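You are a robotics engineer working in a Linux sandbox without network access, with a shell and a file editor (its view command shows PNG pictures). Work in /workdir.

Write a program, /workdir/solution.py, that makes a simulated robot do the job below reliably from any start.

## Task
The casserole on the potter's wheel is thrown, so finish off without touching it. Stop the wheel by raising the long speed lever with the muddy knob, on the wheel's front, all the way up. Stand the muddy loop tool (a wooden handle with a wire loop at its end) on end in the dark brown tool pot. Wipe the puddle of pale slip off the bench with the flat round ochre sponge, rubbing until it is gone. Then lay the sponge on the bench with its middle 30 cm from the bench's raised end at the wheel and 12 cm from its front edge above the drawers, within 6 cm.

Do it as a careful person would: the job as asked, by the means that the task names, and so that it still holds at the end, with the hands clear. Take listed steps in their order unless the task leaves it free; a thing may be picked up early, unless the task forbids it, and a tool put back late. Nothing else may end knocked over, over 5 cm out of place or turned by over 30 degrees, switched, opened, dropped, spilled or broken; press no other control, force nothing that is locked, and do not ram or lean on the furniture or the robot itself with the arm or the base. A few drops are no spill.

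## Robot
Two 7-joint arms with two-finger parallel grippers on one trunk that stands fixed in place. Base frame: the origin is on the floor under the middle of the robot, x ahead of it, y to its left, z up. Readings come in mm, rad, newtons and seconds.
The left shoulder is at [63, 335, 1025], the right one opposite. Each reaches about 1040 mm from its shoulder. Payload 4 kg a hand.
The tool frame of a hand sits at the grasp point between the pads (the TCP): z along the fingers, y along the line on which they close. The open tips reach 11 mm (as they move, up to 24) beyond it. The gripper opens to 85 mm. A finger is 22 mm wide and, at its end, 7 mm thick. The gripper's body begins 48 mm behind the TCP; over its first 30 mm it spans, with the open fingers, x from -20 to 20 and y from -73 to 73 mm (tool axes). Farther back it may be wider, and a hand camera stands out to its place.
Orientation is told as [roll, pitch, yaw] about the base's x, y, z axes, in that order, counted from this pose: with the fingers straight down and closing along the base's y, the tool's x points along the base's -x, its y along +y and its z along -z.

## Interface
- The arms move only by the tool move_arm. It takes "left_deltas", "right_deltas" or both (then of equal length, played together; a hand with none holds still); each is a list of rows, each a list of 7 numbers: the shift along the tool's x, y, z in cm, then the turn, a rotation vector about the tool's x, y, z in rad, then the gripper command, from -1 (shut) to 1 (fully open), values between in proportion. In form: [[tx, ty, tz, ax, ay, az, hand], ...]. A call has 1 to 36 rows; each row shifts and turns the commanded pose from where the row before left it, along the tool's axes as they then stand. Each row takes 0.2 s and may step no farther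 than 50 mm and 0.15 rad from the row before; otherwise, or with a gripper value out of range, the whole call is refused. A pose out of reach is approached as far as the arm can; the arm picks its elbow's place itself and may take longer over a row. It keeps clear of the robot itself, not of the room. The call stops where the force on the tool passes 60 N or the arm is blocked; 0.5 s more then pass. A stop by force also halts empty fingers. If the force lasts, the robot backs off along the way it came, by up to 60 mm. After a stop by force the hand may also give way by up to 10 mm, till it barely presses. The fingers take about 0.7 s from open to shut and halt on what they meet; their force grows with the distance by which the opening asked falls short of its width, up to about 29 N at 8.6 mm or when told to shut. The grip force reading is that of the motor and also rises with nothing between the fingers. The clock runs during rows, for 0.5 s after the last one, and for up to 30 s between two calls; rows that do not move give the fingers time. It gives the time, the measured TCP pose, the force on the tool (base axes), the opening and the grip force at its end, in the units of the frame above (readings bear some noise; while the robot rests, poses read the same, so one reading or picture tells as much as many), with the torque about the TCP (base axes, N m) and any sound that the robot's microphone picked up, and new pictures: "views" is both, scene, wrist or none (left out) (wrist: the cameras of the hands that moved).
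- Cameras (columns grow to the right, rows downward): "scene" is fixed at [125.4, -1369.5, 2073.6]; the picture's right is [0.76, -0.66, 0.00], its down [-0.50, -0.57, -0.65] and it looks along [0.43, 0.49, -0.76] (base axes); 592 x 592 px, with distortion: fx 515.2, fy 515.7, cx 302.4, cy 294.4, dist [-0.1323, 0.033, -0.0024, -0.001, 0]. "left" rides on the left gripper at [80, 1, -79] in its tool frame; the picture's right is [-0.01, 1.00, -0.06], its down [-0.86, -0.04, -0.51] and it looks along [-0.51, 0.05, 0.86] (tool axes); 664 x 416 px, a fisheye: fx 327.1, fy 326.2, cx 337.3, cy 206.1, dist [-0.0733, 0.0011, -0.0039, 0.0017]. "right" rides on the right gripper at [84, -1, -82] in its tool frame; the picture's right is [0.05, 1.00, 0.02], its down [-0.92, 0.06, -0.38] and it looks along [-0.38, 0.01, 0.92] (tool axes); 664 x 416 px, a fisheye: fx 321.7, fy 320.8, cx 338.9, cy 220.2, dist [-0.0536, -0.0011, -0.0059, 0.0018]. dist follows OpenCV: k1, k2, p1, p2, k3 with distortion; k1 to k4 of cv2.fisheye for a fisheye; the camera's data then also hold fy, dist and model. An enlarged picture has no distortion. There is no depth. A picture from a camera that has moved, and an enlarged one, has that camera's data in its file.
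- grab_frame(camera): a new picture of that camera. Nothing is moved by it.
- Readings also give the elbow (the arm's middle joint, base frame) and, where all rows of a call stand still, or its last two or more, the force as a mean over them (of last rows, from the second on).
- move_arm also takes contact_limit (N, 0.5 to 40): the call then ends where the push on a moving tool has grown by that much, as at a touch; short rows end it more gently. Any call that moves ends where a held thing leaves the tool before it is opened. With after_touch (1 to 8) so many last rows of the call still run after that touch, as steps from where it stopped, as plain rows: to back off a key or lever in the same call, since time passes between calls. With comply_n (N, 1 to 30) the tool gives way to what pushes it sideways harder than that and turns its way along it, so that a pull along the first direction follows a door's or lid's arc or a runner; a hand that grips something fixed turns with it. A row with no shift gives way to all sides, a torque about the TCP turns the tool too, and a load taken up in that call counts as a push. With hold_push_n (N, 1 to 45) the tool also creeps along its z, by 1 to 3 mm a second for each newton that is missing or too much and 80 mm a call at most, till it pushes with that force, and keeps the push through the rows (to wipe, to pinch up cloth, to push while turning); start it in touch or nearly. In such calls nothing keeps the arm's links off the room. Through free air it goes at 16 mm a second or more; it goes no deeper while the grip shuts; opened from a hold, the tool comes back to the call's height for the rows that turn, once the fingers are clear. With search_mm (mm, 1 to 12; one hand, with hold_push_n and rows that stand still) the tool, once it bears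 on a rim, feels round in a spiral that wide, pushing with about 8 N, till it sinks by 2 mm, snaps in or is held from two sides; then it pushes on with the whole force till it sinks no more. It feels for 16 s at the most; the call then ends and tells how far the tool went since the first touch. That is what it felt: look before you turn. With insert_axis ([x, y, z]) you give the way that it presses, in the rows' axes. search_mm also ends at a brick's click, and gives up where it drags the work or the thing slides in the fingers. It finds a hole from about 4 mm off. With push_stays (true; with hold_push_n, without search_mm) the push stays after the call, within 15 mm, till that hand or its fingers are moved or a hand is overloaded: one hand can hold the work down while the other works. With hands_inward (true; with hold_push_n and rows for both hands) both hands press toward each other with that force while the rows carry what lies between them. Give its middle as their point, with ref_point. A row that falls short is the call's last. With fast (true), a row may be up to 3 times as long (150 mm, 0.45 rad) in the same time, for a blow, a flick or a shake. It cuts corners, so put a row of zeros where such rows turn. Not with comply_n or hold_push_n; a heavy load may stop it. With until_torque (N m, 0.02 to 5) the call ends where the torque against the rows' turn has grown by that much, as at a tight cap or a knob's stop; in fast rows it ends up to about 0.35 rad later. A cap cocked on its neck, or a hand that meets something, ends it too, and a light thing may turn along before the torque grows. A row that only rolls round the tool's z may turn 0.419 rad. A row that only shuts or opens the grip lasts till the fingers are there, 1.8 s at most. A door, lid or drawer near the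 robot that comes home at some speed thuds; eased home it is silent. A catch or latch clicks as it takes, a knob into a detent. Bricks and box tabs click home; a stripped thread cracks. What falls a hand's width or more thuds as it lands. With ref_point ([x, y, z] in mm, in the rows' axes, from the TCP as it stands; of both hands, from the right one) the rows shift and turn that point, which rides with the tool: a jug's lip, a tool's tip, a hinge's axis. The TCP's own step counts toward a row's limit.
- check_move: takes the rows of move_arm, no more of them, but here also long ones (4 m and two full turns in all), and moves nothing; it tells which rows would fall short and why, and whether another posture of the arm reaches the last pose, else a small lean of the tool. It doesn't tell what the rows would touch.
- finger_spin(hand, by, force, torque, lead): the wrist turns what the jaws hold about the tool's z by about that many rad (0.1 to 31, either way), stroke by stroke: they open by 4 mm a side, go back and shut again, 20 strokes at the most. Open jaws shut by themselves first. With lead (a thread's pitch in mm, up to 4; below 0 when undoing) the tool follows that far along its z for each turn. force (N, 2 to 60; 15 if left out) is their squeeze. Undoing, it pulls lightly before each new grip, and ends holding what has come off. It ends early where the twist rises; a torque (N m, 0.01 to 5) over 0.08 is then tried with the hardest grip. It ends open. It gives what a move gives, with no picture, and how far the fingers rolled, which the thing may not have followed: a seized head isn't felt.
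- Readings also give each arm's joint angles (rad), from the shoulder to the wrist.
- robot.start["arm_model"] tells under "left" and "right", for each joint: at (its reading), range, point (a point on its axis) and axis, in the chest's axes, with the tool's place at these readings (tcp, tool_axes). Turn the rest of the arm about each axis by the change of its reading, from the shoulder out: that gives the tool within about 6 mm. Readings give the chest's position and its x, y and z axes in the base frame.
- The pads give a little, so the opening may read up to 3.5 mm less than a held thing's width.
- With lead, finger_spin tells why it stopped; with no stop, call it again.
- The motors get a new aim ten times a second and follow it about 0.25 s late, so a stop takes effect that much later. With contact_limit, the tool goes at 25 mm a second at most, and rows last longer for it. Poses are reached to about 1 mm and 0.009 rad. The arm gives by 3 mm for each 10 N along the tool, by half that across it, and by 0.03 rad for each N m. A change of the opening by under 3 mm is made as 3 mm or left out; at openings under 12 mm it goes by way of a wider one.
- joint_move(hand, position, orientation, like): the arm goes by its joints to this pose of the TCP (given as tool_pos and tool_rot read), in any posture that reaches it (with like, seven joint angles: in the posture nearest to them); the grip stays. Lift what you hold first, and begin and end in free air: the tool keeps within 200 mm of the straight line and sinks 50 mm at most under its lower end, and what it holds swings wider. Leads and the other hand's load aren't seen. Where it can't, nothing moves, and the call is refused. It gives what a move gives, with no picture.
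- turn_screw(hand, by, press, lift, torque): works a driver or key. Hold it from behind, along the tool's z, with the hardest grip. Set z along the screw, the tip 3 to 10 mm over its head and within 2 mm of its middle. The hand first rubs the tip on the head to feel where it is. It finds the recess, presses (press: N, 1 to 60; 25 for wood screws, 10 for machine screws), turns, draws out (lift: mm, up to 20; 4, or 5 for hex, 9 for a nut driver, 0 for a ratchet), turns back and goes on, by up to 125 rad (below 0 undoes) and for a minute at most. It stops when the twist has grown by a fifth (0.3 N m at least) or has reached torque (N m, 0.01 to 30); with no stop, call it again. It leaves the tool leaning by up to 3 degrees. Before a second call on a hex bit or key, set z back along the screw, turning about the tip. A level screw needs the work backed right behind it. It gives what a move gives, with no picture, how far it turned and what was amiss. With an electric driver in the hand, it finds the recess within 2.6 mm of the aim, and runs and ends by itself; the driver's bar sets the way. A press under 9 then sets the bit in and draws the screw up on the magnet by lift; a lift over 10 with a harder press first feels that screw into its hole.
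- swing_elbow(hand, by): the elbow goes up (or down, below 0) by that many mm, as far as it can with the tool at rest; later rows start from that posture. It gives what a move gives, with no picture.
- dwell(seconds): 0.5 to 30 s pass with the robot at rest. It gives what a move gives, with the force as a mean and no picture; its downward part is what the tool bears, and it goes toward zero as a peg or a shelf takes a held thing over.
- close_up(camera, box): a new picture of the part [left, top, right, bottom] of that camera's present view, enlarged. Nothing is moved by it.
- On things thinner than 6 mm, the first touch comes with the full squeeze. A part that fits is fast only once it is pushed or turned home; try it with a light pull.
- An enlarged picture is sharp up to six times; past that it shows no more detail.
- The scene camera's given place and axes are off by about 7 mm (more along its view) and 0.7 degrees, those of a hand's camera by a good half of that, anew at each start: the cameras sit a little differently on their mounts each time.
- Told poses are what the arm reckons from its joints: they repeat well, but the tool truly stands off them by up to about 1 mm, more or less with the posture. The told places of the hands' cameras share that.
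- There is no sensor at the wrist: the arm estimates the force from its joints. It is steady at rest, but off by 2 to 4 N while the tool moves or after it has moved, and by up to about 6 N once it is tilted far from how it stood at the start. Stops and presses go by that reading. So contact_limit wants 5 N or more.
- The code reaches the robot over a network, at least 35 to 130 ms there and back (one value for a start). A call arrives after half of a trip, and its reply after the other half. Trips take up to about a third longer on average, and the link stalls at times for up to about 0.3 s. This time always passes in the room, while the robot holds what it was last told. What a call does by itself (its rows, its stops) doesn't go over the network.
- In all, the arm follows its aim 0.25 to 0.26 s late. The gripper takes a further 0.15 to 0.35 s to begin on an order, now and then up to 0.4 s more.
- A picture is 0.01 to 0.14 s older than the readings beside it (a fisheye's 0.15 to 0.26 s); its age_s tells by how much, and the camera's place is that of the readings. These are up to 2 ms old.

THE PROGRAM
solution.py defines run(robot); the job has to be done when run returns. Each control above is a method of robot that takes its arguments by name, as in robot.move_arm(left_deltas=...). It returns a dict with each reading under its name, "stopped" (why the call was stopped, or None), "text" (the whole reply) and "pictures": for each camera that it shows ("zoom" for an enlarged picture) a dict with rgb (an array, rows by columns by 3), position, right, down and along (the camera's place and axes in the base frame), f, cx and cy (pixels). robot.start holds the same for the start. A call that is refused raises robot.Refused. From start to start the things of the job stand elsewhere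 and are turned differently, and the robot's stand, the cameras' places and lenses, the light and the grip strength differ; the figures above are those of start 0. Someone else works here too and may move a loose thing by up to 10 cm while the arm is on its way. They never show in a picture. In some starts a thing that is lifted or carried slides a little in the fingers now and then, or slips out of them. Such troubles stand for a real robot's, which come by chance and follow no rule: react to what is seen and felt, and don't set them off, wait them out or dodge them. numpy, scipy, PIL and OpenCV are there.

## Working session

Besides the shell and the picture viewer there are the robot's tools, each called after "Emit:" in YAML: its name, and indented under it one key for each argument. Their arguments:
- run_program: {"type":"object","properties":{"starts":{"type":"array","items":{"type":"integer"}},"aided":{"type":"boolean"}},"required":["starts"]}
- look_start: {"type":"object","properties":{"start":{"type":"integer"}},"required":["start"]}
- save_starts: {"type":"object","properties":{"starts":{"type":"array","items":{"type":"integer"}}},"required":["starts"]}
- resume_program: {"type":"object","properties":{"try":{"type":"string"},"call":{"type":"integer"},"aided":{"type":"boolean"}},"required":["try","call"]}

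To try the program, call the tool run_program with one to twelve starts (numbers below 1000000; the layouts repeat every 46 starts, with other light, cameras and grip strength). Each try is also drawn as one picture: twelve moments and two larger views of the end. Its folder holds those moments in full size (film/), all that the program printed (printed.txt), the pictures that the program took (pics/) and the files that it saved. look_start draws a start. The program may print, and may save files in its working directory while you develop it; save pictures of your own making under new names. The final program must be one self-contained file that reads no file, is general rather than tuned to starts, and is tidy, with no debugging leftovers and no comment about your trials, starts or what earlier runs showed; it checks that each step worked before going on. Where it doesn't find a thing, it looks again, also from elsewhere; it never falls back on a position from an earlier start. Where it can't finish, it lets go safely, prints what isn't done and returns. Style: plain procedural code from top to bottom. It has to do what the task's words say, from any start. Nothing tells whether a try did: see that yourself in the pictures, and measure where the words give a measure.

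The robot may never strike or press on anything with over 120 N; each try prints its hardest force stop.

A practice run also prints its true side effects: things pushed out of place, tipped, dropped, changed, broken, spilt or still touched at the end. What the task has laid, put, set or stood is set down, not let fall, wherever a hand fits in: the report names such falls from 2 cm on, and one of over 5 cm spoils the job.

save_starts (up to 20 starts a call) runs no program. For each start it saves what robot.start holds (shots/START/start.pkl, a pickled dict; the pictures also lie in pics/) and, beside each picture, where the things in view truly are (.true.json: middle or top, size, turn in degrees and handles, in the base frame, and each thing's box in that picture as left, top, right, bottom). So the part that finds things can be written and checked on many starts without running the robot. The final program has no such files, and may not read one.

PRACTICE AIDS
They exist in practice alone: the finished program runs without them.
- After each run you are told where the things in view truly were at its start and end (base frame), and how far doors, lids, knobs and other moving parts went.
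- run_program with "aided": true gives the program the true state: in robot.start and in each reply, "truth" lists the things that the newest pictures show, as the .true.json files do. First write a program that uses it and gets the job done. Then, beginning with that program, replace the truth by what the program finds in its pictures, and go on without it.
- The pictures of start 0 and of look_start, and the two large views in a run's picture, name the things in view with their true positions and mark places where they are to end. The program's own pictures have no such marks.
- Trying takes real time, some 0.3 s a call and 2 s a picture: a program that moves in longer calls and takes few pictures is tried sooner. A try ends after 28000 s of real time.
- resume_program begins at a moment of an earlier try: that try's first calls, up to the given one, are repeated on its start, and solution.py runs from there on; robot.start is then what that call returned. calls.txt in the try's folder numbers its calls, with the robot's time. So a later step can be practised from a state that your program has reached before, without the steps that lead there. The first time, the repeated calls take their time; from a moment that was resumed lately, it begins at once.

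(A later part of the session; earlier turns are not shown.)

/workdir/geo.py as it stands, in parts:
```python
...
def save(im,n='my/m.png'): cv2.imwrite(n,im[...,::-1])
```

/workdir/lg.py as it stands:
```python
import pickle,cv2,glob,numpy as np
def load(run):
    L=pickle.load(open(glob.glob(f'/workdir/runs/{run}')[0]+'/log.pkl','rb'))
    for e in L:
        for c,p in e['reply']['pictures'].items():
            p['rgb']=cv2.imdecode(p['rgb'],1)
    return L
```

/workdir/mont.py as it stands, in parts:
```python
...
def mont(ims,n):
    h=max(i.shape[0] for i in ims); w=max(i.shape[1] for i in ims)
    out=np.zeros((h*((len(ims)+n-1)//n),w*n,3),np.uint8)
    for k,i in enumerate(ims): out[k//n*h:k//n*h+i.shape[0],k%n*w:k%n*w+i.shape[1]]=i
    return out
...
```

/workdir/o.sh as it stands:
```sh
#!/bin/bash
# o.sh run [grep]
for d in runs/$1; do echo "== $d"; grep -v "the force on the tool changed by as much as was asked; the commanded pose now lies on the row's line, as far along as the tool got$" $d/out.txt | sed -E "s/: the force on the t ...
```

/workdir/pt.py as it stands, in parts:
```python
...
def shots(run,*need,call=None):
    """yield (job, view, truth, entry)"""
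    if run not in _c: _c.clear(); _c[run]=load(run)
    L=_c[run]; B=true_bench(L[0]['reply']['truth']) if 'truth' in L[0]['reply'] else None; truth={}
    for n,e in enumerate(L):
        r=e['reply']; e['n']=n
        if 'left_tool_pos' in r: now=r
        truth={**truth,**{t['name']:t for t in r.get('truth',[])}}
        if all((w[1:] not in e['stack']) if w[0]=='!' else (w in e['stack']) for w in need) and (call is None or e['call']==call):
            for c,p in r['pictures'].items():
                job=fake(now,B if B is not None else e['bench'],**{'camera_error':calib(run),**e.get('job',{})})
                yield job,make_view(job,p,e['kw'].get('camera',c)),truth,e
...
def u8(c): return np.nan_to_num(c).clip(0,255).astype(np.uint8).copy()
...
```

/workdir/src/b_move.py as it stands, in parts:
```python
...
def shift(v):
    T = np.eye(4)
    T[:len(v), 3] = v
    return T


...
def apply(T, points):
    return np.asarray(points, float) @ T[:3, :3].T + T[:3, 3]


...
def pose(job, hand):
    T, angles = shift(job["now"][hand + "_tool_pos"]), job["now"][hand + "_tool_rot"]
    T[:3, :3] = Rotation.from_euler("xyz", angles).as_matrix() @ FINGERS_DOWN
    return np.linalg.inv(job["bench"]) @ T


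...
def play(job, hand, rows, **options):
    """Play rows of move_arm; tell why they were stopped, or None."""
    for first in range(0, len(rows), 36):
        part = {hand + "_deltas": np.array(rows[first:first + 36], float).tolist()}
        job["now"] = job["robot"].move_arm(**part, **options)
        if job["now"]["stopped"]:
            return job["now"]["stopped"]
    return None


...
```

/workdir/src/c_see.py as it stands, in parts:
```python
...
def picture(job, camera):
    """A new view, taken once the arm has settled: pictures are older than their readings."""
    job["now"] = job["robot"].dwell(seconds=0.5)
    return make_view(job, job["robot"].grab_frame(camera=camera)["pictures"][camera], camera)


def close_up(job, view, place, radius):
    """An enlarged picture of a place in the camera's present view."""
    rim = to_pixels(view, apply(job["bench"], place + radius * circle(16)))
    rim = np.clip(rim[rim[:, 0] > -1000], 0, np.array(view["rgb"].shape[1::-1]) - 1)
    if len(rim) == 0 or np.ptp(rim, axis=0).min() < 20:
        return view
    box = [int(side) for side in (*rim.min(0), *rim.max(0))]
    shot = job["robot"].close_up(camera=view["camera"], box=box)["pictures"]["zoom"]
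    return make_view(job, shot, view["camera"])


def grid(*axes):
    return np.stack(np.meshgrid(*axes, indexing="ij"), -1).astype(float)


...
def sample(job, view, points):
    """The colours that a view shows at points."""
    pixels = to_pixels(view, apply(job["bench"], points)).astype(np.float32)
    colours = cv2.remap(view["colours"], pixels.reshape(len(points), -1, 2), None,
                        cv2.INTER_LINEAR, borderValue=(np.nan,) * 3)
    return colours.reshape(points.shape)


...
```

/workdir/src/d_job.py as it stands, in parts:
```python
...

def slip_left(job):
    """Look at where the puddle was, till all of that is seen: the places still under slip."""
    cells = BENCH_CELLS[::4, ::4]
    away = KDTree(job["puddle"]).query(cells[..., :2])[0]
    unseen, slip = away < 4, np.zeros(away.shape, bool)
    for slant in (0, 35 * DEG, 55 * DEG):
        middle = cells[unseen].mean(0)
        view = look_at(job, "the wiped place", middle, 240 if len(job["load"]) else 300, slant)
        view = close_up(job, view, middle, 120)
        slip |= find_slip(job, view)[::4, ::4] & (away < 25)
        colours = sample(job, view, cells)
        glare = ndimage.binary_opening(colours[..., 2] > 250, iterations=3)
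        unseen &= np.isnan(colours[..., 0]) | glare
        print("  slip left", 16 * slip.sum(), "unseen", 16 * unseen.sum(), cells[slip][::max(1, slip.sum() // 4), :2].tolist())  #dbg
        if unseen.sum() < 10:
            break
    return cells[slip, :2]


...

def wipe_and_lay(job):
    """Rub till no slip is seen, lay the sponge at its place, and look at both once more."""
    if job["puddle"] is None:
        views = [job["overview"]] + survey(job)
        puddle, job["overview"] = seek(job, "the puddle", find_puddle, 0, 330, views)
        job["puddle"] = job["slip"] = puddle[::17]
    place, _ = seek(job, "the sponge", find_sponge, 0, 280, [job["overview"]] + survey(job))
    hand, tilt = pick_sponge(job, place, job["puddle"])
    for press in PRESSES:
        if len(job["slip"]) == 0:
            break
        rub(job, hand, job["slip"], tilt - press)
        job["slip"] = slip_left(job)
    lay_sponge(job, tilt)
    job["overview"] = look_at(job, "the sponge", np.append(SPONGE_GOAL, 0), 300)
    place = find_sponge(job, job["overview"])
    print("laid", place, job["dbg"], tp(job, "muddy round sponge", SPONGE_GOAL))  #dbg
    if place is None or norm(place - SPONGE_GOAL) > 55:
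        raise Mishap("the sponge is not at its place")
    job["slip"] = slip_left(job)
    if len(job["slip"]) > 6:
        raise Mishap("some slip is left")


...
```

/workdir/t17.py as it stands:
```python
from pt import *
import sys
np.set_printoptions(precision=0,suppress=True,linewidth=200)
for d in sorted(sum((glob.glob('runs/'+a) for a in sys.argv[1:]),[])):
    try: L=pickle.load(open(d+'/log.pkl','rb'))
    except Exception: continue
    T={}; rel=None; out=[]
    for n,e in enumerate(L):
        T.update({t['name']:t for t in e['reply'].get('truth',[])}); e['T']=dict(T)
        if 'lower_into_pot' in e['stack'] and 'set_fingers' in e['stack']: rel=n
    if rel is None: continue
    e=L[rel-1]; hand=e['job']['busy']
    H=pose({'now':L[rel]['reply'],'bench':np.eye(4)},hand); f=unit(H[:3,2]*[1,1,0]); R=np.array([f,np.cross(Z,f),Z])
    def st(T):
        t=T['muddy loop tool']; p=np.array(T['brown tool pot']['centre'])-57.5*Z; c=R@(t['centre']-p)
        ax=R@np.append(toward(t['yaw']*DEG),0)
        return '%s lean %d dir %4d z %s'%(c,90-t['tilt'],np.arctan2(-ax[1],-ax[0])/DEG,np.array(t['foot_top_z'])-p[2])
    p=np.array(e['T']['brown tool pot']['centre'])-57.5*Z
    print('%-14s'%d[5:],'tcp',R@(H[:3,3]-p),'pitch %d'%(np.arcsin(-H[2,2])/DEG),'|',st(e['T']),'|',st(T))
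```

Emit:
run_program:
  starts: [97,52,160,122,123,462,510,562,609,659,709,756]
  aided: true

```text
start 97: the program ran to its end; ended at 254 s after 113 calls; force stops 0; side effects: none; picture: runs/027_start97/film.png
truly, at the start (base frame, mm): wheel speed lever middle [733.0, 146.0, 551.0], turned to 20.0 degrees (shut 0.0, open 30.0); muddy loop tool middle [581.0, -274.0, 731.0], turned 94.0 degrees; brown tool pot middle [672.0, -415.0, 781.0], turned -87.0 degrees; muddy round sponge middle [782.0, -125.0, 735.0]; pottery bench top [755.0, -723.0, 723.0], turned -95.0 degrees; wet clay dab middle [755.0, -53.0, 736.0]
truly, at the end (base frame, mm): wheel speed lever middle [733.0, 141.0, 564.0], turned to 0.0 degrees (shut 0.0, open 30.0); muddy loop tool middle [684.0, -404.0, 793.0], turned -136.0 degrees; brown tool pot middle [672.0, -415.0, 781.0], turned -87.0 degrees; muddy round sponge middle [557.0, -325.0, 735.0]; pottery bench top [755.0, -723.0, 723.0], turned -95.0 degrees
truly, parts that move: wheel speed lever turns from 0 (shut) to 30 (open) degrees: 20 at the start, -0 to 20 on the way, 0 at the end; wheel head turns from 0 (shut) to 360 (open) degrees: 25467.3 at the start, 25467.3 to 34006.1 on the way, 34006.1 at the end; wheel power switch turns from 0 (shut) to 24 (open) degrees: 24 at the start, 24 to 24 on the way, 24 at the end; wheel reverse switch turns from 0 (shut) to 24 (open) degrees: -0 at the start, -0 to -0 on the way, -0 at the end; calliper leg turns from 0 (shut) to 70 (open) degrees: 0 at the start, 0 to 0 on the way, 0 at the end; top bench drawer slides from 0 (shut) to 360 (open) mm: 0 at the start, 0 to 0 on the way, 0 at the end; banding wheel top turns from 0 (shut) to 360 (open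) degrees: -0 at the start, -0 to -0 on the way, -0 at the end
Done.

start 52: the program ran to its end; ended at 255 s after 118 calls; force stops 0; side effects: none; picture: runs/027_start52/film.png
truly, at the start (base frame, mm): wheel speed lever middle [713.0, 246.0, 545.0], turned to 20.0 degrees (shut 0.0, open 30.0); muddy loop tool middle [549.0, -237.0, 725.0], turned -50.0 degrees; brown tool pot middle [736.0, -294.0, 775.0], turned 81.0 degrees; muddy round sponge middle [807.0, -13.0, 729.0]; pottery bench top [883.0, -607.0, 718.0], turned -85.0 degrees
truly, at the end (base frame, mm): wheel speed lever middle [713.0, 240.0, 559.0], turned to 0.0 degrees (shut 0.0, open 30.0); muddy loop tool middle [738.0, -275.0, 788.0], turned -81.0 degrees; brown tool pot middle [736.0, -294.0, 775.0], turned 81.0 degrees; muddy round sponge middle [623.0, -246.0, 729.0]; pottery bench top [883.0, -607.0, 718.0], turned -85.0 degrees
truly, parts that move: wheel speed lever turns from 0 (shut) to 30 (open) degrees: 20 at the start, -0 to 20 on the way, 0 at the end; wheel head turns from 0 (shut) to 360 (open) degrees: 26768.2 at the start, 26768.2 to 34840.4 on the way, 34840.4 at the end; wheel power switch turns from 0 (shut) to 24 (open) degrees: 24 at the start, 24 to 24 on the way, 24 at the end; wheel reverse switch turns from 0 (shut) to 24 (open) degrees: -0 at the start, -0 to -0 on the way, -0 at the end; calliper leg turns from 0 (shut) to 70 (open) degrees: 0 at the start, 0 to 0 on the way, 0 at the end; top bench drawer slides from 0 (shut) to 360 (open) mm: 0 at the start, 0 to 0 on the way, 0 at the end; banding wheel top turns from 0 (shut) to 360 (open) degrees: -0 at the start, -0 to -0 on the way, -0 at the end; middle bench drawer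 slides from 0 (shut) to 360 (open) mm: 0 at the start, 0 to 0 on the way, 0 at the end
Done.

start 160: the program ran to its end; ended at 249 s after 116 calls; force stops 0; side effects: none; picture: runs/027_start160/film.png
truly, at the start (base frame, mm): wheel speed lever middle [668.0, 201.0, 534.0], turned to 20.0 degrees (shut 0.0, open 30.0); muddy loop tool middle [405.0, -242.0, 714.0], turned -85.0 degrees; brown tool pot middle [595.0, -316.0, 764.0], turned 9.0 degrees; muddy round sponge middle [713.0, -71.0, 718.0]; pottery bench top [678.0, -669.0, 706.0], turned -95.0 degrees; middle-sized clay ball middle [736.0, -302.0, 737.0]; wet clay dab middle [687.0, 2.0, 719.0]; pointed wooden rib middle [767.0, -141.0, 709.0], turned -95.0 degrees
truly, at the end (base frame, mm): wheel speed lever middle [668.0, 195.0, 547.0], turned to 0.0 degrees (shut 0.0, open 30.0); muddy loop tool middle [608.0, -332.0, 777.0], turned 136.0 degrees; brown tool pot middle [595.0, -316.0, 764.0], turned 9.0 degrees; muddy round sponge middle [488.0, -268.0, 718.0]; pottery bench top [678.0, -669.0, 706.0], turned -95.0 degrees
truly, parts that move: wheel speed lever turns from 0 (shut) to 30 (open) degrees: 20 at the start, -0 to 20 on the way, 0 at the end; wheel head turns from 0 (shut) to 360 (open) degrees: 24122.5 at the start, 24122.5 to 33129.8 on the way, 33129.8 at the end; wheel power switch turns from 0 (shut) to 24 (open) degrees: 24 at the start, 24 to 24 on the way, 24 at the end; wheel reverse switch turns from 0 (shut) to 24 (open) degrees: -0 at the start, -0 to -0 on the way, -0 at the end; calliper leg turns from 0 (shut) to 70 (open) degrees: 0 at the start, 0 to 0 on the way, 0 at the end; top bench drawer slides from 0 (shut) to 360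 (open) mm: 0 at the start, 0 to 0 on the way, 0 at the end; banding wheel top turns from 0 (shut) to 360 (open) degrees: -0 at the start, -0 to -0 on the way, -0 at the end
Done.

start 122: the program ran to its end; ended at 282 s after 140 calls; force stops 0; side effects: none; picture: runs/027_start122/film.png
truly, at the start (base frame, mm): wheel speed lever middle [696.0, 84.0, 534.0], turned to 20.0 degrees (shut 0.0, open 30.0); muddy loop tool middle [528.0, -389.0, 714.0], turned 121.0 degrees; brown tool pot middle [675.0, -419.0, 764.0], turned 78.0 degrees; muddy round sponge middle [753.0, -186.0, 718.0]; pottery bench top [743.0, -785.0, 706.0], turned -93.0 degrees
truly, at the end (base frame, mm): wheel speed lever middle [696.0, 78.0, 548.0], turned to 0.0 degrees (shut 0.0, open 30.0); muddy loop tool middle [685.0, -409.0, 775.0], turned -155.0 degrees; brown tool pot middle [675.0, -419.0, 764.0], turned 78.0 degrees; muddy round sponge middle [531.0, -393.0, 718.0]; pottery bench top [743.0, -785.0, 706.0], turned -93.0 degrees
truly, parts that move: wheel speed lever turns from 0 (shut) to 30 (open) degrees: 20 at the start, -0 to 20 on the way, 0 at the end; wheel head turns from 0 (shut) to 360 (open) degrees: 25511.9 at the start, 25511.9 to 33590.1 on the way, 33590.1 at the end; wheel power switch turns from 0 (shut) to 24 (open) degrees: 24 at the start, 24 to 24 on the way, 24 at the end; wheel reverse switch turns from 0 (shut) to 24 (open) degrees: -0 at the start, -0 to -0 on the way, -0 at the end; calliper leg turns from 0 (shut) to 70 (open) degrees: 0 at the start, 0 to 0 on the way, 0 at the end; top bench drawer slides from 0 (shut) to 360 (open) mm: 0 at the start, 0 to 0 on the way, 0 at the end; middle bench drawer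 slides from 0 (shut) to 360 (open) mm: 0 at the start, 0 to 0 on the way, 0 at the end; banding wheel top turns from 0 (shut) to 360 (open) degrees: -0 at the start, -0 to -0 on the way, -0 at the end
The attempt failed: stopped in row 5 (right hand): the held thing left the tool; the commanded pose is now the measured one
Done.

start 123: the program ran to its end; ended at 271 s after 135 calls; force stops 0; side effects: none; picture: runs/027_start123/film.png
truly, at the start (base frame, mm): wheel speed lever middle [627.0, 166.0, 540.0], turned to 20.0 degrees (shut 0.0, open 30.0); muddy loop tool middle [408.0, -281.0, 720.0], turned 25.0 degrees; brown tool pot middle [519.0, -424.0, 771.0], turned 160.0 degrees; muddy round sponge middle [680.0, -105.0, 725.0]; pottery bench top [662.0, -704.0, 713.0], turned -94.0 degrees; wet clay dab middle [652.0, -33.0, 726.0]
truly, at the end (base frame, mm): wheel speed lever middle [627.0, 160.0, 554.0], turned to 0.0 degrees (shut 0.0, open 30.0); muddy loop tool middle [523.0, -442.0, 783.0], turned 105.0 degrees; brown tool pot middle [519.0, -424.0, 771.0], turned 160.0 degrees; muddy round sponge middle [458.0, -306.0, 724.0]; pottery bench top [662.0, -704.0, 713.0], turned -94.0 degrees
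truly, parts that move: wheel speed lever turns from 0 (shut) to 30 (open) degrees: 20 at the start, -0 to 20 on the way, 0 at the end; wheel head turns from 0 (shut) to 360 (open) degrees: 22904 at the start, 22904 to 30842.5 on the way, 30842.5 at the end; wheel power switch turns from 0 (shut) to 24 (open) degrees: 24 at the start, 24 to 24 on the way, 24 at the end; wheel reverse switch turns from 0 (shut) to 24 (open) degrees: -0 at the start, -0 to -0 on the way, -0 at the end; calliper leg turns from 0 (shut) to 70 (open) degrees: 0 at the start, 0 to 0 on the way, 0 at the end; top bench drawer slides from 0 (shut) to 360 (open) mm: 0 at the start, 0 to 0 on the way, 0 at the end; middle bench drawer slides from 0 (shut) to 360 (open) mm: 0 at the start, 0 to 0 on the way, 0 at the end; banding wheel top turns from 0 (shut) to 360 (open) degrees: -0 at the start, -0 to -0 on the way, -0 at the end
The attempt failed: the loop tool has moved
Done.

start 462: the program ran to its end; ended at 244 s after 117 calls; force stops 0; side effects: none; picture: runs/027_start462/film.png
truly, at the start (base frame, mm): wheel speed lever middle [694.0, 335.0, 537.0], turned to 20.0 degrees (shut 0.0, open 30.0); muddy loop tool middle [580.0, -172.0, 717.0], turned 112.0 degrees; brown tool pot middle [703.0, -231.0, 767.0], turned -77.0 degrees; muddy round sponge middle [768.0, 69.0, 721.0]; pottery bench top [796.0, -529.0, 710.0], turned -89.0 degrees
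truly, at the end (base frame, mm): wheel speed lever middle [694.0, 329.0, 551.0], turned to 0.0 degrees (shut 0.0, open 30.0); muddy loop tool middle [714.0, -221.0, 778.0], turned -137.0 degrees; brown tool pot middle [703.0, -231.0, 767.0], turned -77.0 degrees; muddy round sponge middle [559.0, -147.0, 721.0]; pottery bench top [796.0, -529.0, 710.0], turned -89.0 degrees
truly, parts that move: wheel speed lever turns from 0 (shut) to 30 (open) degrees: 20 at the start, -0 to 20 on the way, 0 at the end; wheel head turns from 0 (shut) to 360 (open) degrees: 23282.8 at the start, 23282.8 to 31415.6 on the way, 31415.6 at the end; wheel power switch turns from 0 (shut) to 24 (open) degrees: 24 at the start, 24 to 24 on the way, 24 at the end; wheel reverse switch turns from 0 (shut) to 24 (open) degrees: -0 at the start, -0 to -0 on the way, -0 at the end; calliper leg turns from 0 (shut) to 70 (open) degrees: 0 at the start, 0 to 0 on the way, 0 at the end; banding wheel top turns from 0 (shut) to 360 (open) degrees: -0 at the start, -0 to -0 on the way, -0 at the end
Done.

start 510: the program ran to its end; ended at 242 s after 117 calls; force stops 0; side effects: none; picture: runs/027_start510/film.png
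truly, at the start (base frame, mm): wheel speed lever middle [703.0, 246.0, 535.0], turned to 20.0 degrees (shut 0.0, open 30.0); muddy loop tool middle [482.0, -231.0, 715.0], turned 48.0 degrees; brown tool pot middle [617.0, -317.0, 765.0], turned 146.0 degrees; muddy round sponge middle [743.0, -27.0, 719.0]; pottery bench top [698.0, -624.0, 708.0], turned -96.0 degrees
truly, at the end (base frame, mm): wheel speed lever middle [702.0, 241.0, 549.0], turned to 0.0 degrees (shut 0.0, open 30.0); muddy loop tool middle [627.0, -334.0, 778.0], turned 136.0 degrees; brown tool pot middle [617.0, -317.0, 765.0], turned 146.0 degrees; muddy round sponge middle [512.0, -218.0, 719.0]; pottery bench top [698.0, -624.0, 708.0], turned -96.0 degrees
truly, parts that move: wheel speed lever turns from 0 (shut) to 30 (open) degrees: 20 at the start, -0 to 20 on the way, 0 at the end; wheel head turns from 0 (shut) to 360 (open) degrees: 23929.2 at the start, 23929.2 to 31917.1 on the way, 31917.1 at the end; wheel power switch turns from 0 (shut) to 24 (open) degrees: 24 at the start, 24 to 24 on the way, 24 at the end; wheel reverse switch turns from 0 (shut) to 24 (open) degrees: -0 at the start, -0 to -0 on the way, -0 at the end; calliper leg turns from 0 (shut) to 70 (open) degrees: 0 at the start, 0 to 0 on the way, 0 at the end; top bench drawer slides from 0 (shut) to 360 (open) mm: 0 at the start, 0 to 0 on the way, 0 at the end; middle bench drawer slides from 0 (shut) to 360 (open) mm: 0 at the start, 0 to 0 on the way, 0 at the end; banding wheel top turns from 0 (shut) to 360 (open) degrees: -0 at the start, -0 to -0 on the way, -0 at the end
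Done.

start 562: the program ran to its end; ended at 243 s after 123 calls; force stops 0; side effects: none; picture: runs/027_start562/film.png
truly, at the start (base frame, mm): wheel speed lever middle [872.0, 247.0, 552.0], turned to 20.0 degrees (shut 0.0, open 30.0); muddy loop tool middle [616.0, -346.0, 732.0], turned -145.0 degrees; brown tool pot middle [788.0, -349.0, 782.0], turned -100.0 degrees; muddy round sponge middle [927.0, -23.0, 736.0]; pottery bench top [914.0, -622.0, 724.0], turned -93.0 degrees
truly, at the end (base frame, mm): wheel speed lever middle [871.0, 242.0, 565.0], turned to 0.0 degrees (shut 0.0, open 30.0); muddy loop tool middle [807.0, -343.0, 795.0], turned -161.0 degrees; brown tool pot middle [788.0, -349.0, 782.0], turned -100.0 degrees; muddy round sponge middle [701.0, -221.0, 736.0]; pottery bench top [914.0, -622.0, 724.0], turned -93.0 degrees
truly, parts that move: wheel speed lever turns from 0 (shut) to 30 (open) degrees: 20 at the start, -0 to 20 on the way, 0 at the end; wheel head turns from 0 (shut) to 360 (open) degrees: 24159.5 at the start, 24159.5 to 32178.9 on the way, 32178.9 at the end; wheel power switch turns from 0 (shut) to 24 (open) degrees: 24 at the start, 24 to 24 on the way, 24 at the end; wheel reverse switch turns from 0 (shut) to 24 (open) degrees: -0 at the start, -0 to -0 on the way, -0 at the end; calliper leg turns from 0 (shut) to 70 (open) degrees: 0 at the start, 0 to 0 on the way, 0 at the end; top bench drawer slides from 0 (shut) to 360 (open) mm: 0 at the start, 0 to 0 on the way, 0 at the end; banding wheel top turns from 0 (shut) to 360 (open) degrees: -0 at the start, -0 to -0 on the way, -0 at the end
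Done.

start 609: the program ran to its end; ended at 241 s after 117 calls; force stops 0; side effects: none; picture: runs/027_start609/film.png
truly, at the start (base frame, mm): wheel speed lever middle [773.0, 321.0, 541.0], turned to 20.0 degrees (shut 0.0, open 30.0); muddy loop tool middle [650.0, -202.0, 722.0], turned 81.0 degrees; brown tool pot middle [807.0, -254.0, 772.0], turned 142.0 degrees; muddy round sponge middle [867.0, 62.0, 726.0]; pottery bench top [940.0, -532.0, 714.0], turned -85.0 degrees
truly, at the end (base frame, mm): wheel speed lever middle [774.0, 316.0, 555.0], turned to 0.0 degrees (shut 0.0, open 30.0); muddy loop tool middle [826.0, -248.0, 784.0], turned -156.0 degrees; brown tool pot middle [807.0, -254.0, 772.0], turned 142.0 degrees; muddy round sponge middle [669.0, -170.0, 726.0]; pottery bench top [940.0, -532.0, 714.0], turned -85.0 degrees
truly, parts that move: wheel speed lever turns from 0 (shut) to 30 (open) degrees: 20 at the start, -0 to 20 on the way, 0 at the end; wheel head turns from 0 (shut) to 360 (open) degrees: 24590.4 at the start, 24590.4 to 32611.4 on the way, 32611.4 at the end; wheel power switch turns from 0 (shut) to 24 (open) degrees: 24 at the start, 24 to 24 on the way, 24 at the end; wheel reverse switch turns from 0 (shut) to 24 (open) degrees: -0 at the start, -0 to -0 on the way, -0 at the end; calliper leg turns from 0 (shut) to 70 (open) degrees: 0 at the start, 0 to 0 on the way, 0 at the end; top bench drawer slides from 0 (shut) to 360 (open) mm: 0 at the start, 0 to 0 on the way, 0 at the end; banding wheel top turns from 0 (shut) to 360 (open) degrees: -0 at the start, -0 to -0 on the way, -0 at the end; middle bench drawer slides from 0 (shut) to 360 (open) mm: 0 at the start, 0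 to 0 on the way, 0 at the end
Done.

start 659: the program ran to its end; ended at 247 s after 117 calls; force stops 0; side effects: none; picture: runs/027_start659/film.png
truly, at the start (base frame, mm): wheel speed lever middle [566.0, 148.0, 537.0], turned to 20.0 degrees (shut 0.0, open 30.0); muddy loop tool middle [369.0, -402.0, 717.0], turned -125.0 degrees; brown tool pot middle [545.0, -463.0, 768.0], turned -83.0 degrees; muddy round sponge middle [646.0, -116.0, 722.0]; pottery bench top [687.0, -713.0, 710.0], turned -88.0 degrees; middle-sized clay ball middle [697.0, -342.0, 741.0]
truly, at the end (base frame, mm): wheel speed lever middle [566.0, 143.0, 551.0], turned to 0.0 degrees (shut 0.0, open 30.0); muddy loop tool middle [544.0, -444.0, 780.0], turned -81.0 degrees; brown tool pot middle [545.0, -463.0, 768.0], turned -83.0 degrees; muddy round sponge middle [444.0, -336.0, 721.0]; pottery bench top [687.0, -713.0, 710.0], turned -88.0 degrees
truly, parts that move: wheel speed lever turns from 0 (shut) to 30 (open) degrees: 20 at the start, -0 to 20 on the way, 0 at the end; wheel head turns from 0 (shut) to 360 (open) degrees: 24174.5 at the start, 24174.5 to 32559.6 on the way, 32559.6 at the end; wheel power switch turns from 0 (shut) to 24 (open) degrees: 24 at the start, 24 to 24 on the way, 24 at the end; wheel reverse switch turns from 0 (shut) to 24 (open) degrees: -0 at the start, -0 to -0 on the way, -0 at the end; calliper leg turns from 0 (shut) to 70 (open) degrees: 0 at the start, 0 to 0 on the way, 0 at the end; top bench drawer slides from 0 (shut) to 360 (open) mm: 0 at the start, 0 to 0 on the way, 0 at the end; banding wheel top turns from 0 (shut) to 360 (open) degrees: -0 at the start, -0 to -0 on the way, -0 at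 the end; middle bench drawer slides from 0 (shut) to 360 (open) mm: 0 at the start, 0 to 0 on the way, 0 at the end
Done.

start 709: the program ran to its end; ended at 243 s after 113 calls; force stops 0; side effects: none; picture: runs/027_start709/film.png
truly, at the start (base frame, mm): wheel speed lever middle [763.0, 262.0, 542.0], turned to 20.0 degrees (shut 0.0, open 30.0); muddy loop tool middle [608.0, -212.0, 722.0], turned 17.0 degrees; brown tool pot middle [682.0, -333.0, 772.0], turned -89.0 degrees; muddy round sponge middle [827.0, -7.0, 726.0]; pottery bench top [835.0, -605.0, 714.0], turned -91.0 degrees
truly, at the end (base frame, mm): wheel speed lever middle [762.0, 256.0, 556.0], turned to 0.0 degrees (shut 0.0, open 30.0); muddy loop tool middle [698.0, -323.0, 784.0], turned -148.0 degrees; brown tool pot middle [682.0, -333.0, 772.0], turned -89.0 degrees; muddy round sponge middle [609.0, -219.0, 726.0]; pottery bench top [835.0, -605.0, 714.0], turned -91.0 degrees
truly, parts that move: wheel speed lever turns from 0 (shut) to 30 (open) degrees: 20 at the start, -0 to 20 on the way, 0 at the end; wheel head turns from 0 (shut) to 360 (open) degrees: 24508.7 at the start, 24508.7 to 32625.1 on the way, 32625.1 at the end; wheel power switch turns from 0 (shut) to 24 (open) degrees: 24 at the start, 24 to 24 on the way, 24 at the end; wheel reverse switch turns from 0 (shut) to 24 (open) degrees: -0 at the start, -0 to -0 on the way, -0 at the end; calliper leg turns from 0 (shut) to 70 (open) degrees: 0 at the start, 0 to 0 on the way, 0 at the end; top bench drawer slides from 0 (shut) to 360 (open) mm: 0 at the start, 0 to 0 on the way, 0 at the end; middle bench drawer slides from 0 (shut) to 360 (open) mm: 0 at the start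, 0 to 0 on the way, 0 at the end; banding wheel top turns from 0 (shut) to 360 (open) degrees: -0 at the start, -0 to -0 on the way, -0 at the end
Done.

start 756: the program ran to its end; ended at 235 s after 111 calls; force stops 0; side effects: none; picture: runs/027_start756/film.png
truly, at the start (base frame, mm): wheel speed lever middle [662.0, 497.0, 544.0], turned to 20.0 degrees (shut 0.0, open 30.0); muddy loop tool middle [523.0, 0.0, 724.0], turned 18.0 degrees; brown tool pot middle [619.0, -127.0, 774.0], turned -119.0 degrees; muddy round sponge middle [732.0, 229.0, 728.0]; pottery bench top [750.0, -369.0, 717.0], turned -90.0 degrees
truly, at the end (base frame, mm): wheel speed lever middle [662.0, 491.0, 558.0], turned to 0.0 degrees (shut 0.0, open 30.0); muddy loop tool middle [638.0, -131.0, 787.0], turned 172.0 degrees; brown tool pot middle [619.0, -127.0, 774.0], turned -119.0 degrees; muddy round sponge middle [522.0, 14.0, 728.0]; pottery bench top [750.0, -369.0, 717.0], turned -90.0 degrees
truly, parts that move: wheel speed lever turns from 0 (shut) to 30 (open) degrees: 20 at the start, -0 to 20 on the way, 0 at the end; wheel head turns from 0 (shut) to 360 (open) degrees: 30030.6 at the start, 30030.6 to 37811.8 on the way, 37811.8 at the end; wheel power switch turns from 0 (shut) to 24 (open) degrees: 24 at the start, 24 to 24 on the way, 24 at the end; wheel reverse switch turns from 0 (shut) to 24 (open) degrees: -0 at the start, -0 to -0 on the way, -0 at the end; calliper leg turns from 0 (shut) to 70 (open) degrees: 0 at the start, 0 to 0 on the way, 0 at the end; top bench drawer slides from 0 (shut) to 360 (open) mm: 0 at the start, 0 to 0 on the way, 0 at the end; banding wheel top turns from 0 (shut) to 360 (open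) degrees: -0 at the start, -0 to -0 on the way, -0 at the end; middle bench drawer slides from 0 (shut) to 360 (open) mm: 0 at the start, 0 to 0 on the way, 0 at the end
Done.
```

```bash
cd /workdir && ls runs/027_start97/pics | tail -4; cat > lastpics.py <<'E'
import glob,sys,cv2,numpy as np
ims=[]
for d in sorted(sum((glob.glob('runs/'+a) for a in sys.argv[1:]),[])):
    f=sorted(glob.glob(d+'/pics/*zoom*.png'))[-1]
    im=cv2.resize(cv2.imread(f),(260,240),interpolation=cv2.INTER_AREA); cv2.putText(im,d[5:].replace('_start',' '),(3,15),0,.5,(255,0,0)); ims.append(im)
while len(ims)%6: ims.append(0*ims[0])
cv2.imwrite('my/a.png',np.vstack([np.hstack(ims[i:i+6]) for i in range(0,len(ims),6)]))
E
python lastpics.py '026*' '027*'; python t17.py '027*' | cut -c1-150; grep -h "slip left" runs/02[67]*/out.txt | grep -v "left 0 unseen 0" | cut -c1-100; grep -c "^rub" runs/02[67]*/out.txt | sed 's/.*://' | tr '\n' ' '
```

```text
136_right.json
136_right.png
138_zoom.json
138_zoom.png
027_start122   tcp [  2.  -2. 130.] pitch 14 | [ 8.  1. 80.] lean 9 dir   -8 z [ 12. 146.] | [13.  6. 68.] lean 13 dir    6 z [  2. 134.]
027_start123   tcp [ -0.  -1. 125.] pitch 21 | [ 9. -1. 72.] lean 8 dir    1 z [  6. 138.] | [18.  5. 70.] lean 15 dir   18 z [  4. 136.]
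027_start160   tcp [  1.  -1. 130.] pitch 32 | [13. -1. 72.] lean 7 dir    1 z [  6. 138.] | [20.  5. 70.] lean 14 dir   21 z [  4. 136.]
027_start462   tcp [ -1.  -2. 126.] pitch 22 | [ 7. -1. 74.] lean 13 dir   -6 z [  8. 142.] | [15.  1. 68.] lean 18 dir    5 z [  2. 134.]
027_start510   tcp [  1.  -3. 126.] pitch 25 | [13. -3. 74.] lean 8 dir    4 z [  8. 140.] | [20.  2. 70.] lean 13 dir   22 z [  4. 138.]
027_start52    tcp [  1.  -3. 125.] pitch 32 | [13. -4. 76.] lean 8 dir    4 z [  8. 142.] | [19.  1. 70.] lean 14 dir   19 z [  4. 136.]
027_start562   tcp [  1.   0. 126.] pitch 25 | [11. -0. 74.] lean 8 dir    3 z [  8. 142.] | [20.  2. 70.] lean 15 dir    7 z [  4. 136.]
027_start609   tcp [ -0.  -1. 124.] pitch 32 | [11. -1. 72.] lean 8 dir    1 z [  6. 138.] | [19.  4. 70.] lean 15 dir   19 z [  4. 136.]
027_start659   tcp [  1.   1. 124.] pitch 33 | [11. -0. 72.] lean 8 dir    4 z [  6. 138.] | [18.  5. 70.] lean 14 dir   22 z [  2. 136.]
027_start709   tcp [  0.  -0. 126.] pitch 33 | [10.  1. 74.] lean 8 dir   -1 z [  8. 140.] | [18.  6. 70.] lean 15 dir   18 z [  4. 136.]
027_start756   tcp [ -0.   3. 125.] pitch 33 | [11.  1. 74.] lean 8 dir    6 z [  8. 142.] | [18.  6. 70.] lean 14 dir   22 z [  4. 136.]
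027_start97    tcp [ -1.  -4. 125.] pitch 24 | [10. -5. 72.] lean 9 dir    6 z [  6. 138.] | [16.  5. 70.] lean 0 dir   18 z [  4. 136.]
  slip left 176 unseen 0 [[279.0, -224.0], [283.0, -232.0], [283.0, -224.0], [283.0, -216.0], [287.0
  slip left 32 unseen 0 [[251.0, -240.0], [255.0, -236.0]]
1 1 1 1 1 1 2 1 1 1 1 1 1 1 1 1 1 1 1 1 1 1 1 1 
```

View /workdir/my/a.png

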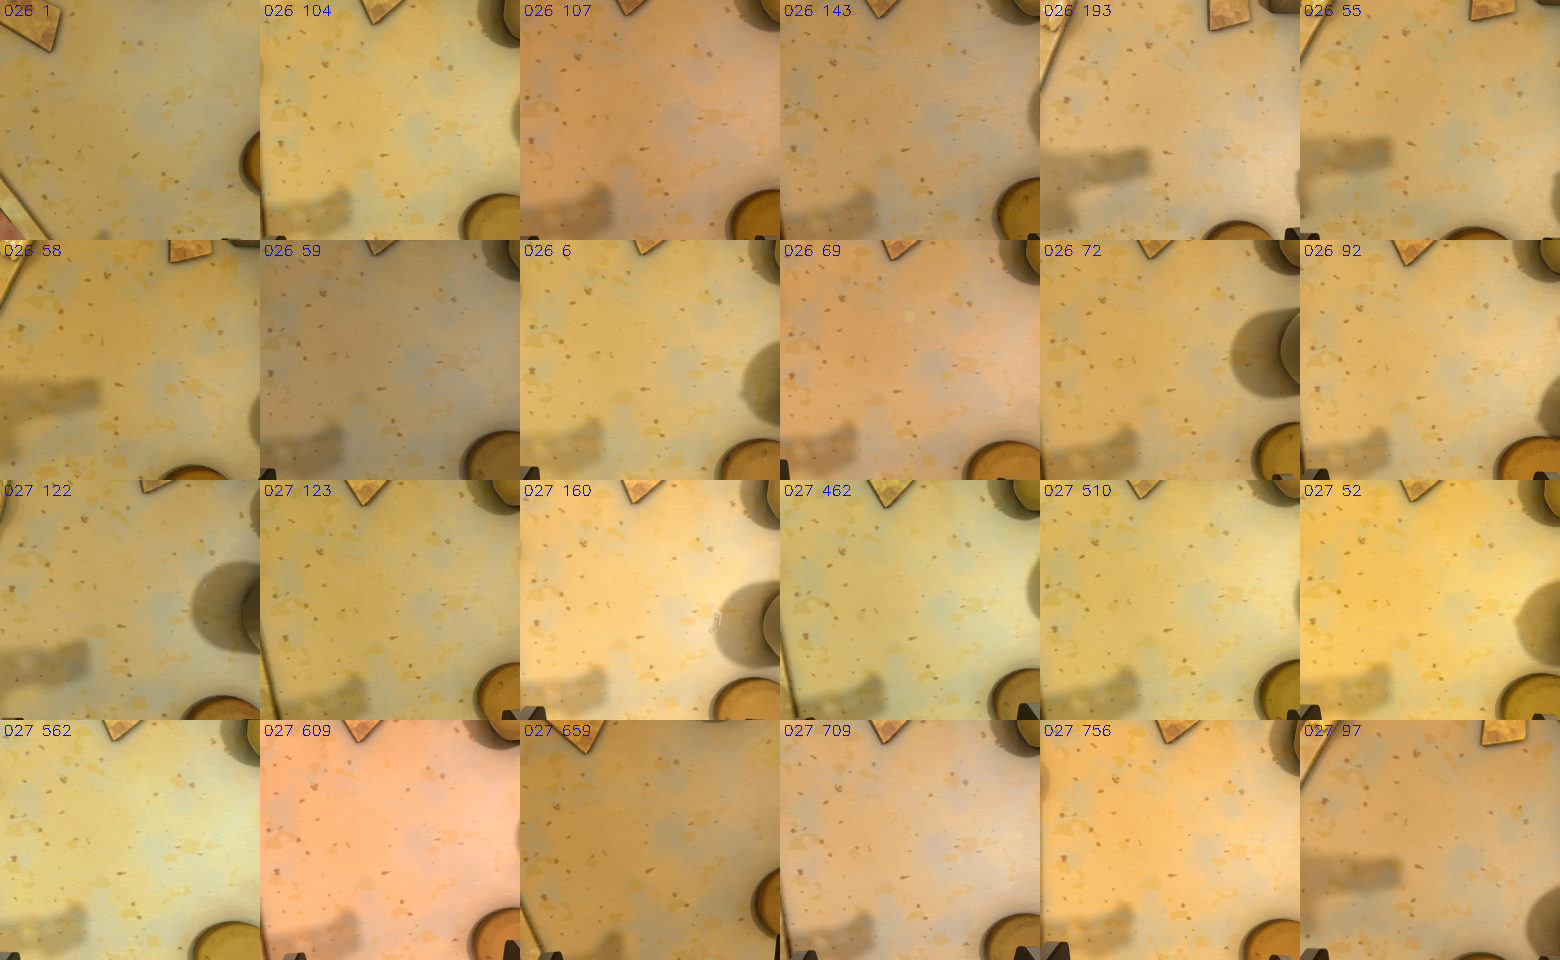

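```bash
cd /workdir && cat > t22.py <<'E'
from pt import *
import sys
ims=[]
for run in sys.argv[1:]:
    G=grid(np.arange(320,140,-.5),np.arange(-80,-300,-.5),[0])[:,:,0]
    V=list(shots(run,'seek','wipe_and_lay',call='grab_frame'))[:1]+list(shots(run,'slip_left',call='close_up'))[-2:]
    for k,(job,view,tr,e) in enumerate(V):
        im=u8(sample(job,view,G)); cv2.putText(im,run[9:],(3,15),0,.5,(0,0,255)); ims.append(im)
    L=load(run)
    for n,e in enumerate(L):
        if 'rub' in e['stack'] and e['call']=='move_arm':
            h=e['job']['busy']; T=pose({'now':[x for x in L[:n] if 'left_tool_pos' in x['reply']][-1]['reply'],'bench':job['bench']},h); P=[]
            for row in e['kw'][h+'_deltas']:
                D=shift(np.array(row[:3])*10);D[:3,:3]=Rotation.from_rotvec(row[3:6]).as_matrix();T=T@D; P.append(apply(T,[21,0,10]))
            P=np.array(P); P=P[P[:,2]<25]
            if len(P): cv2.polylines(ims[-3],[np.stack([(-80-P[:,1])*2,(320-P[:,0])*2],1).astype(np.int32)],False,(255,0,0))
save(mont(ims,3),'my/a.png')
E
python t22.py 027_start160 027_start122 026_start69; ./o.sh '027*160' 'rub|slip|^pot|sponge grip'; ./o.sh '027*122' 'rub|slip|^pot|sponge grip'; ./o.sh '026*69' 'rub|slip|^pot|sponge grip'
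```

```text
== runs/027_start160
pot [233.3 -337. ] False ERR [0.1 0. ]
pot [234. -337.3] True ERR [0.7 -0.3]
sponge grip right [20. 12.] 0.0 [328.5 -83. ] [75 76] ERR [0.9 -0.9]
rub 59.99 0.00 12 SPG [24. 1.2 13.9] tilt None f 3.8
 rubbed [-0.5, -2.3, 2.3] SPG [23.7 1.4 11.9] tilt None f 3.7
 slip left 0 unseen 0 []
 slip left 32 unseen 0 [[251.0, -240.0], [255.0, -236.0]]
== runs/027_start122
pot [263.5 -319. ] False ERR [0.6 -0.2]
pot [263.5 -319.3] False ERR [0.6 -0.6]
pot [264.2 -319. ] True ERR [1.2 -0.2]
sponge grip right [30. 12.] 0.00 [328.9 -82.7] [65 69] ERR [1.1 -0.1]
rub 10.0 0.00 12 SPG [18.6 0.5 9.6] tilt None f 3.7
 rubbed [1.2, 0.3, 2.5] SPG [19.8 0.4 8.8] tilt None f 3.7
 slip left 0 unseen 0 []
 slip left 0 unseen 0 []
== runs/026_start69
pot [213.1 -409.3] False ERR [0.4 1.4]
pot [213.1 -409.3] True ERR [0.4 1.4]
sponge grip right [10. 18.] 0.0 [330.6 -89.7] [46 51] ERR [0.2 1.2]
rub 0.0 0.0 10 SPG [19.2 -0.2 14.9] tilt None f 4.1
 rubbed [0.5, -1.4, -0.9] SPG [19.7 0. 13.4] tilt None f 5.0
 slip left 0 unseen 0 []
 slip left 0 unseen 0 []
```

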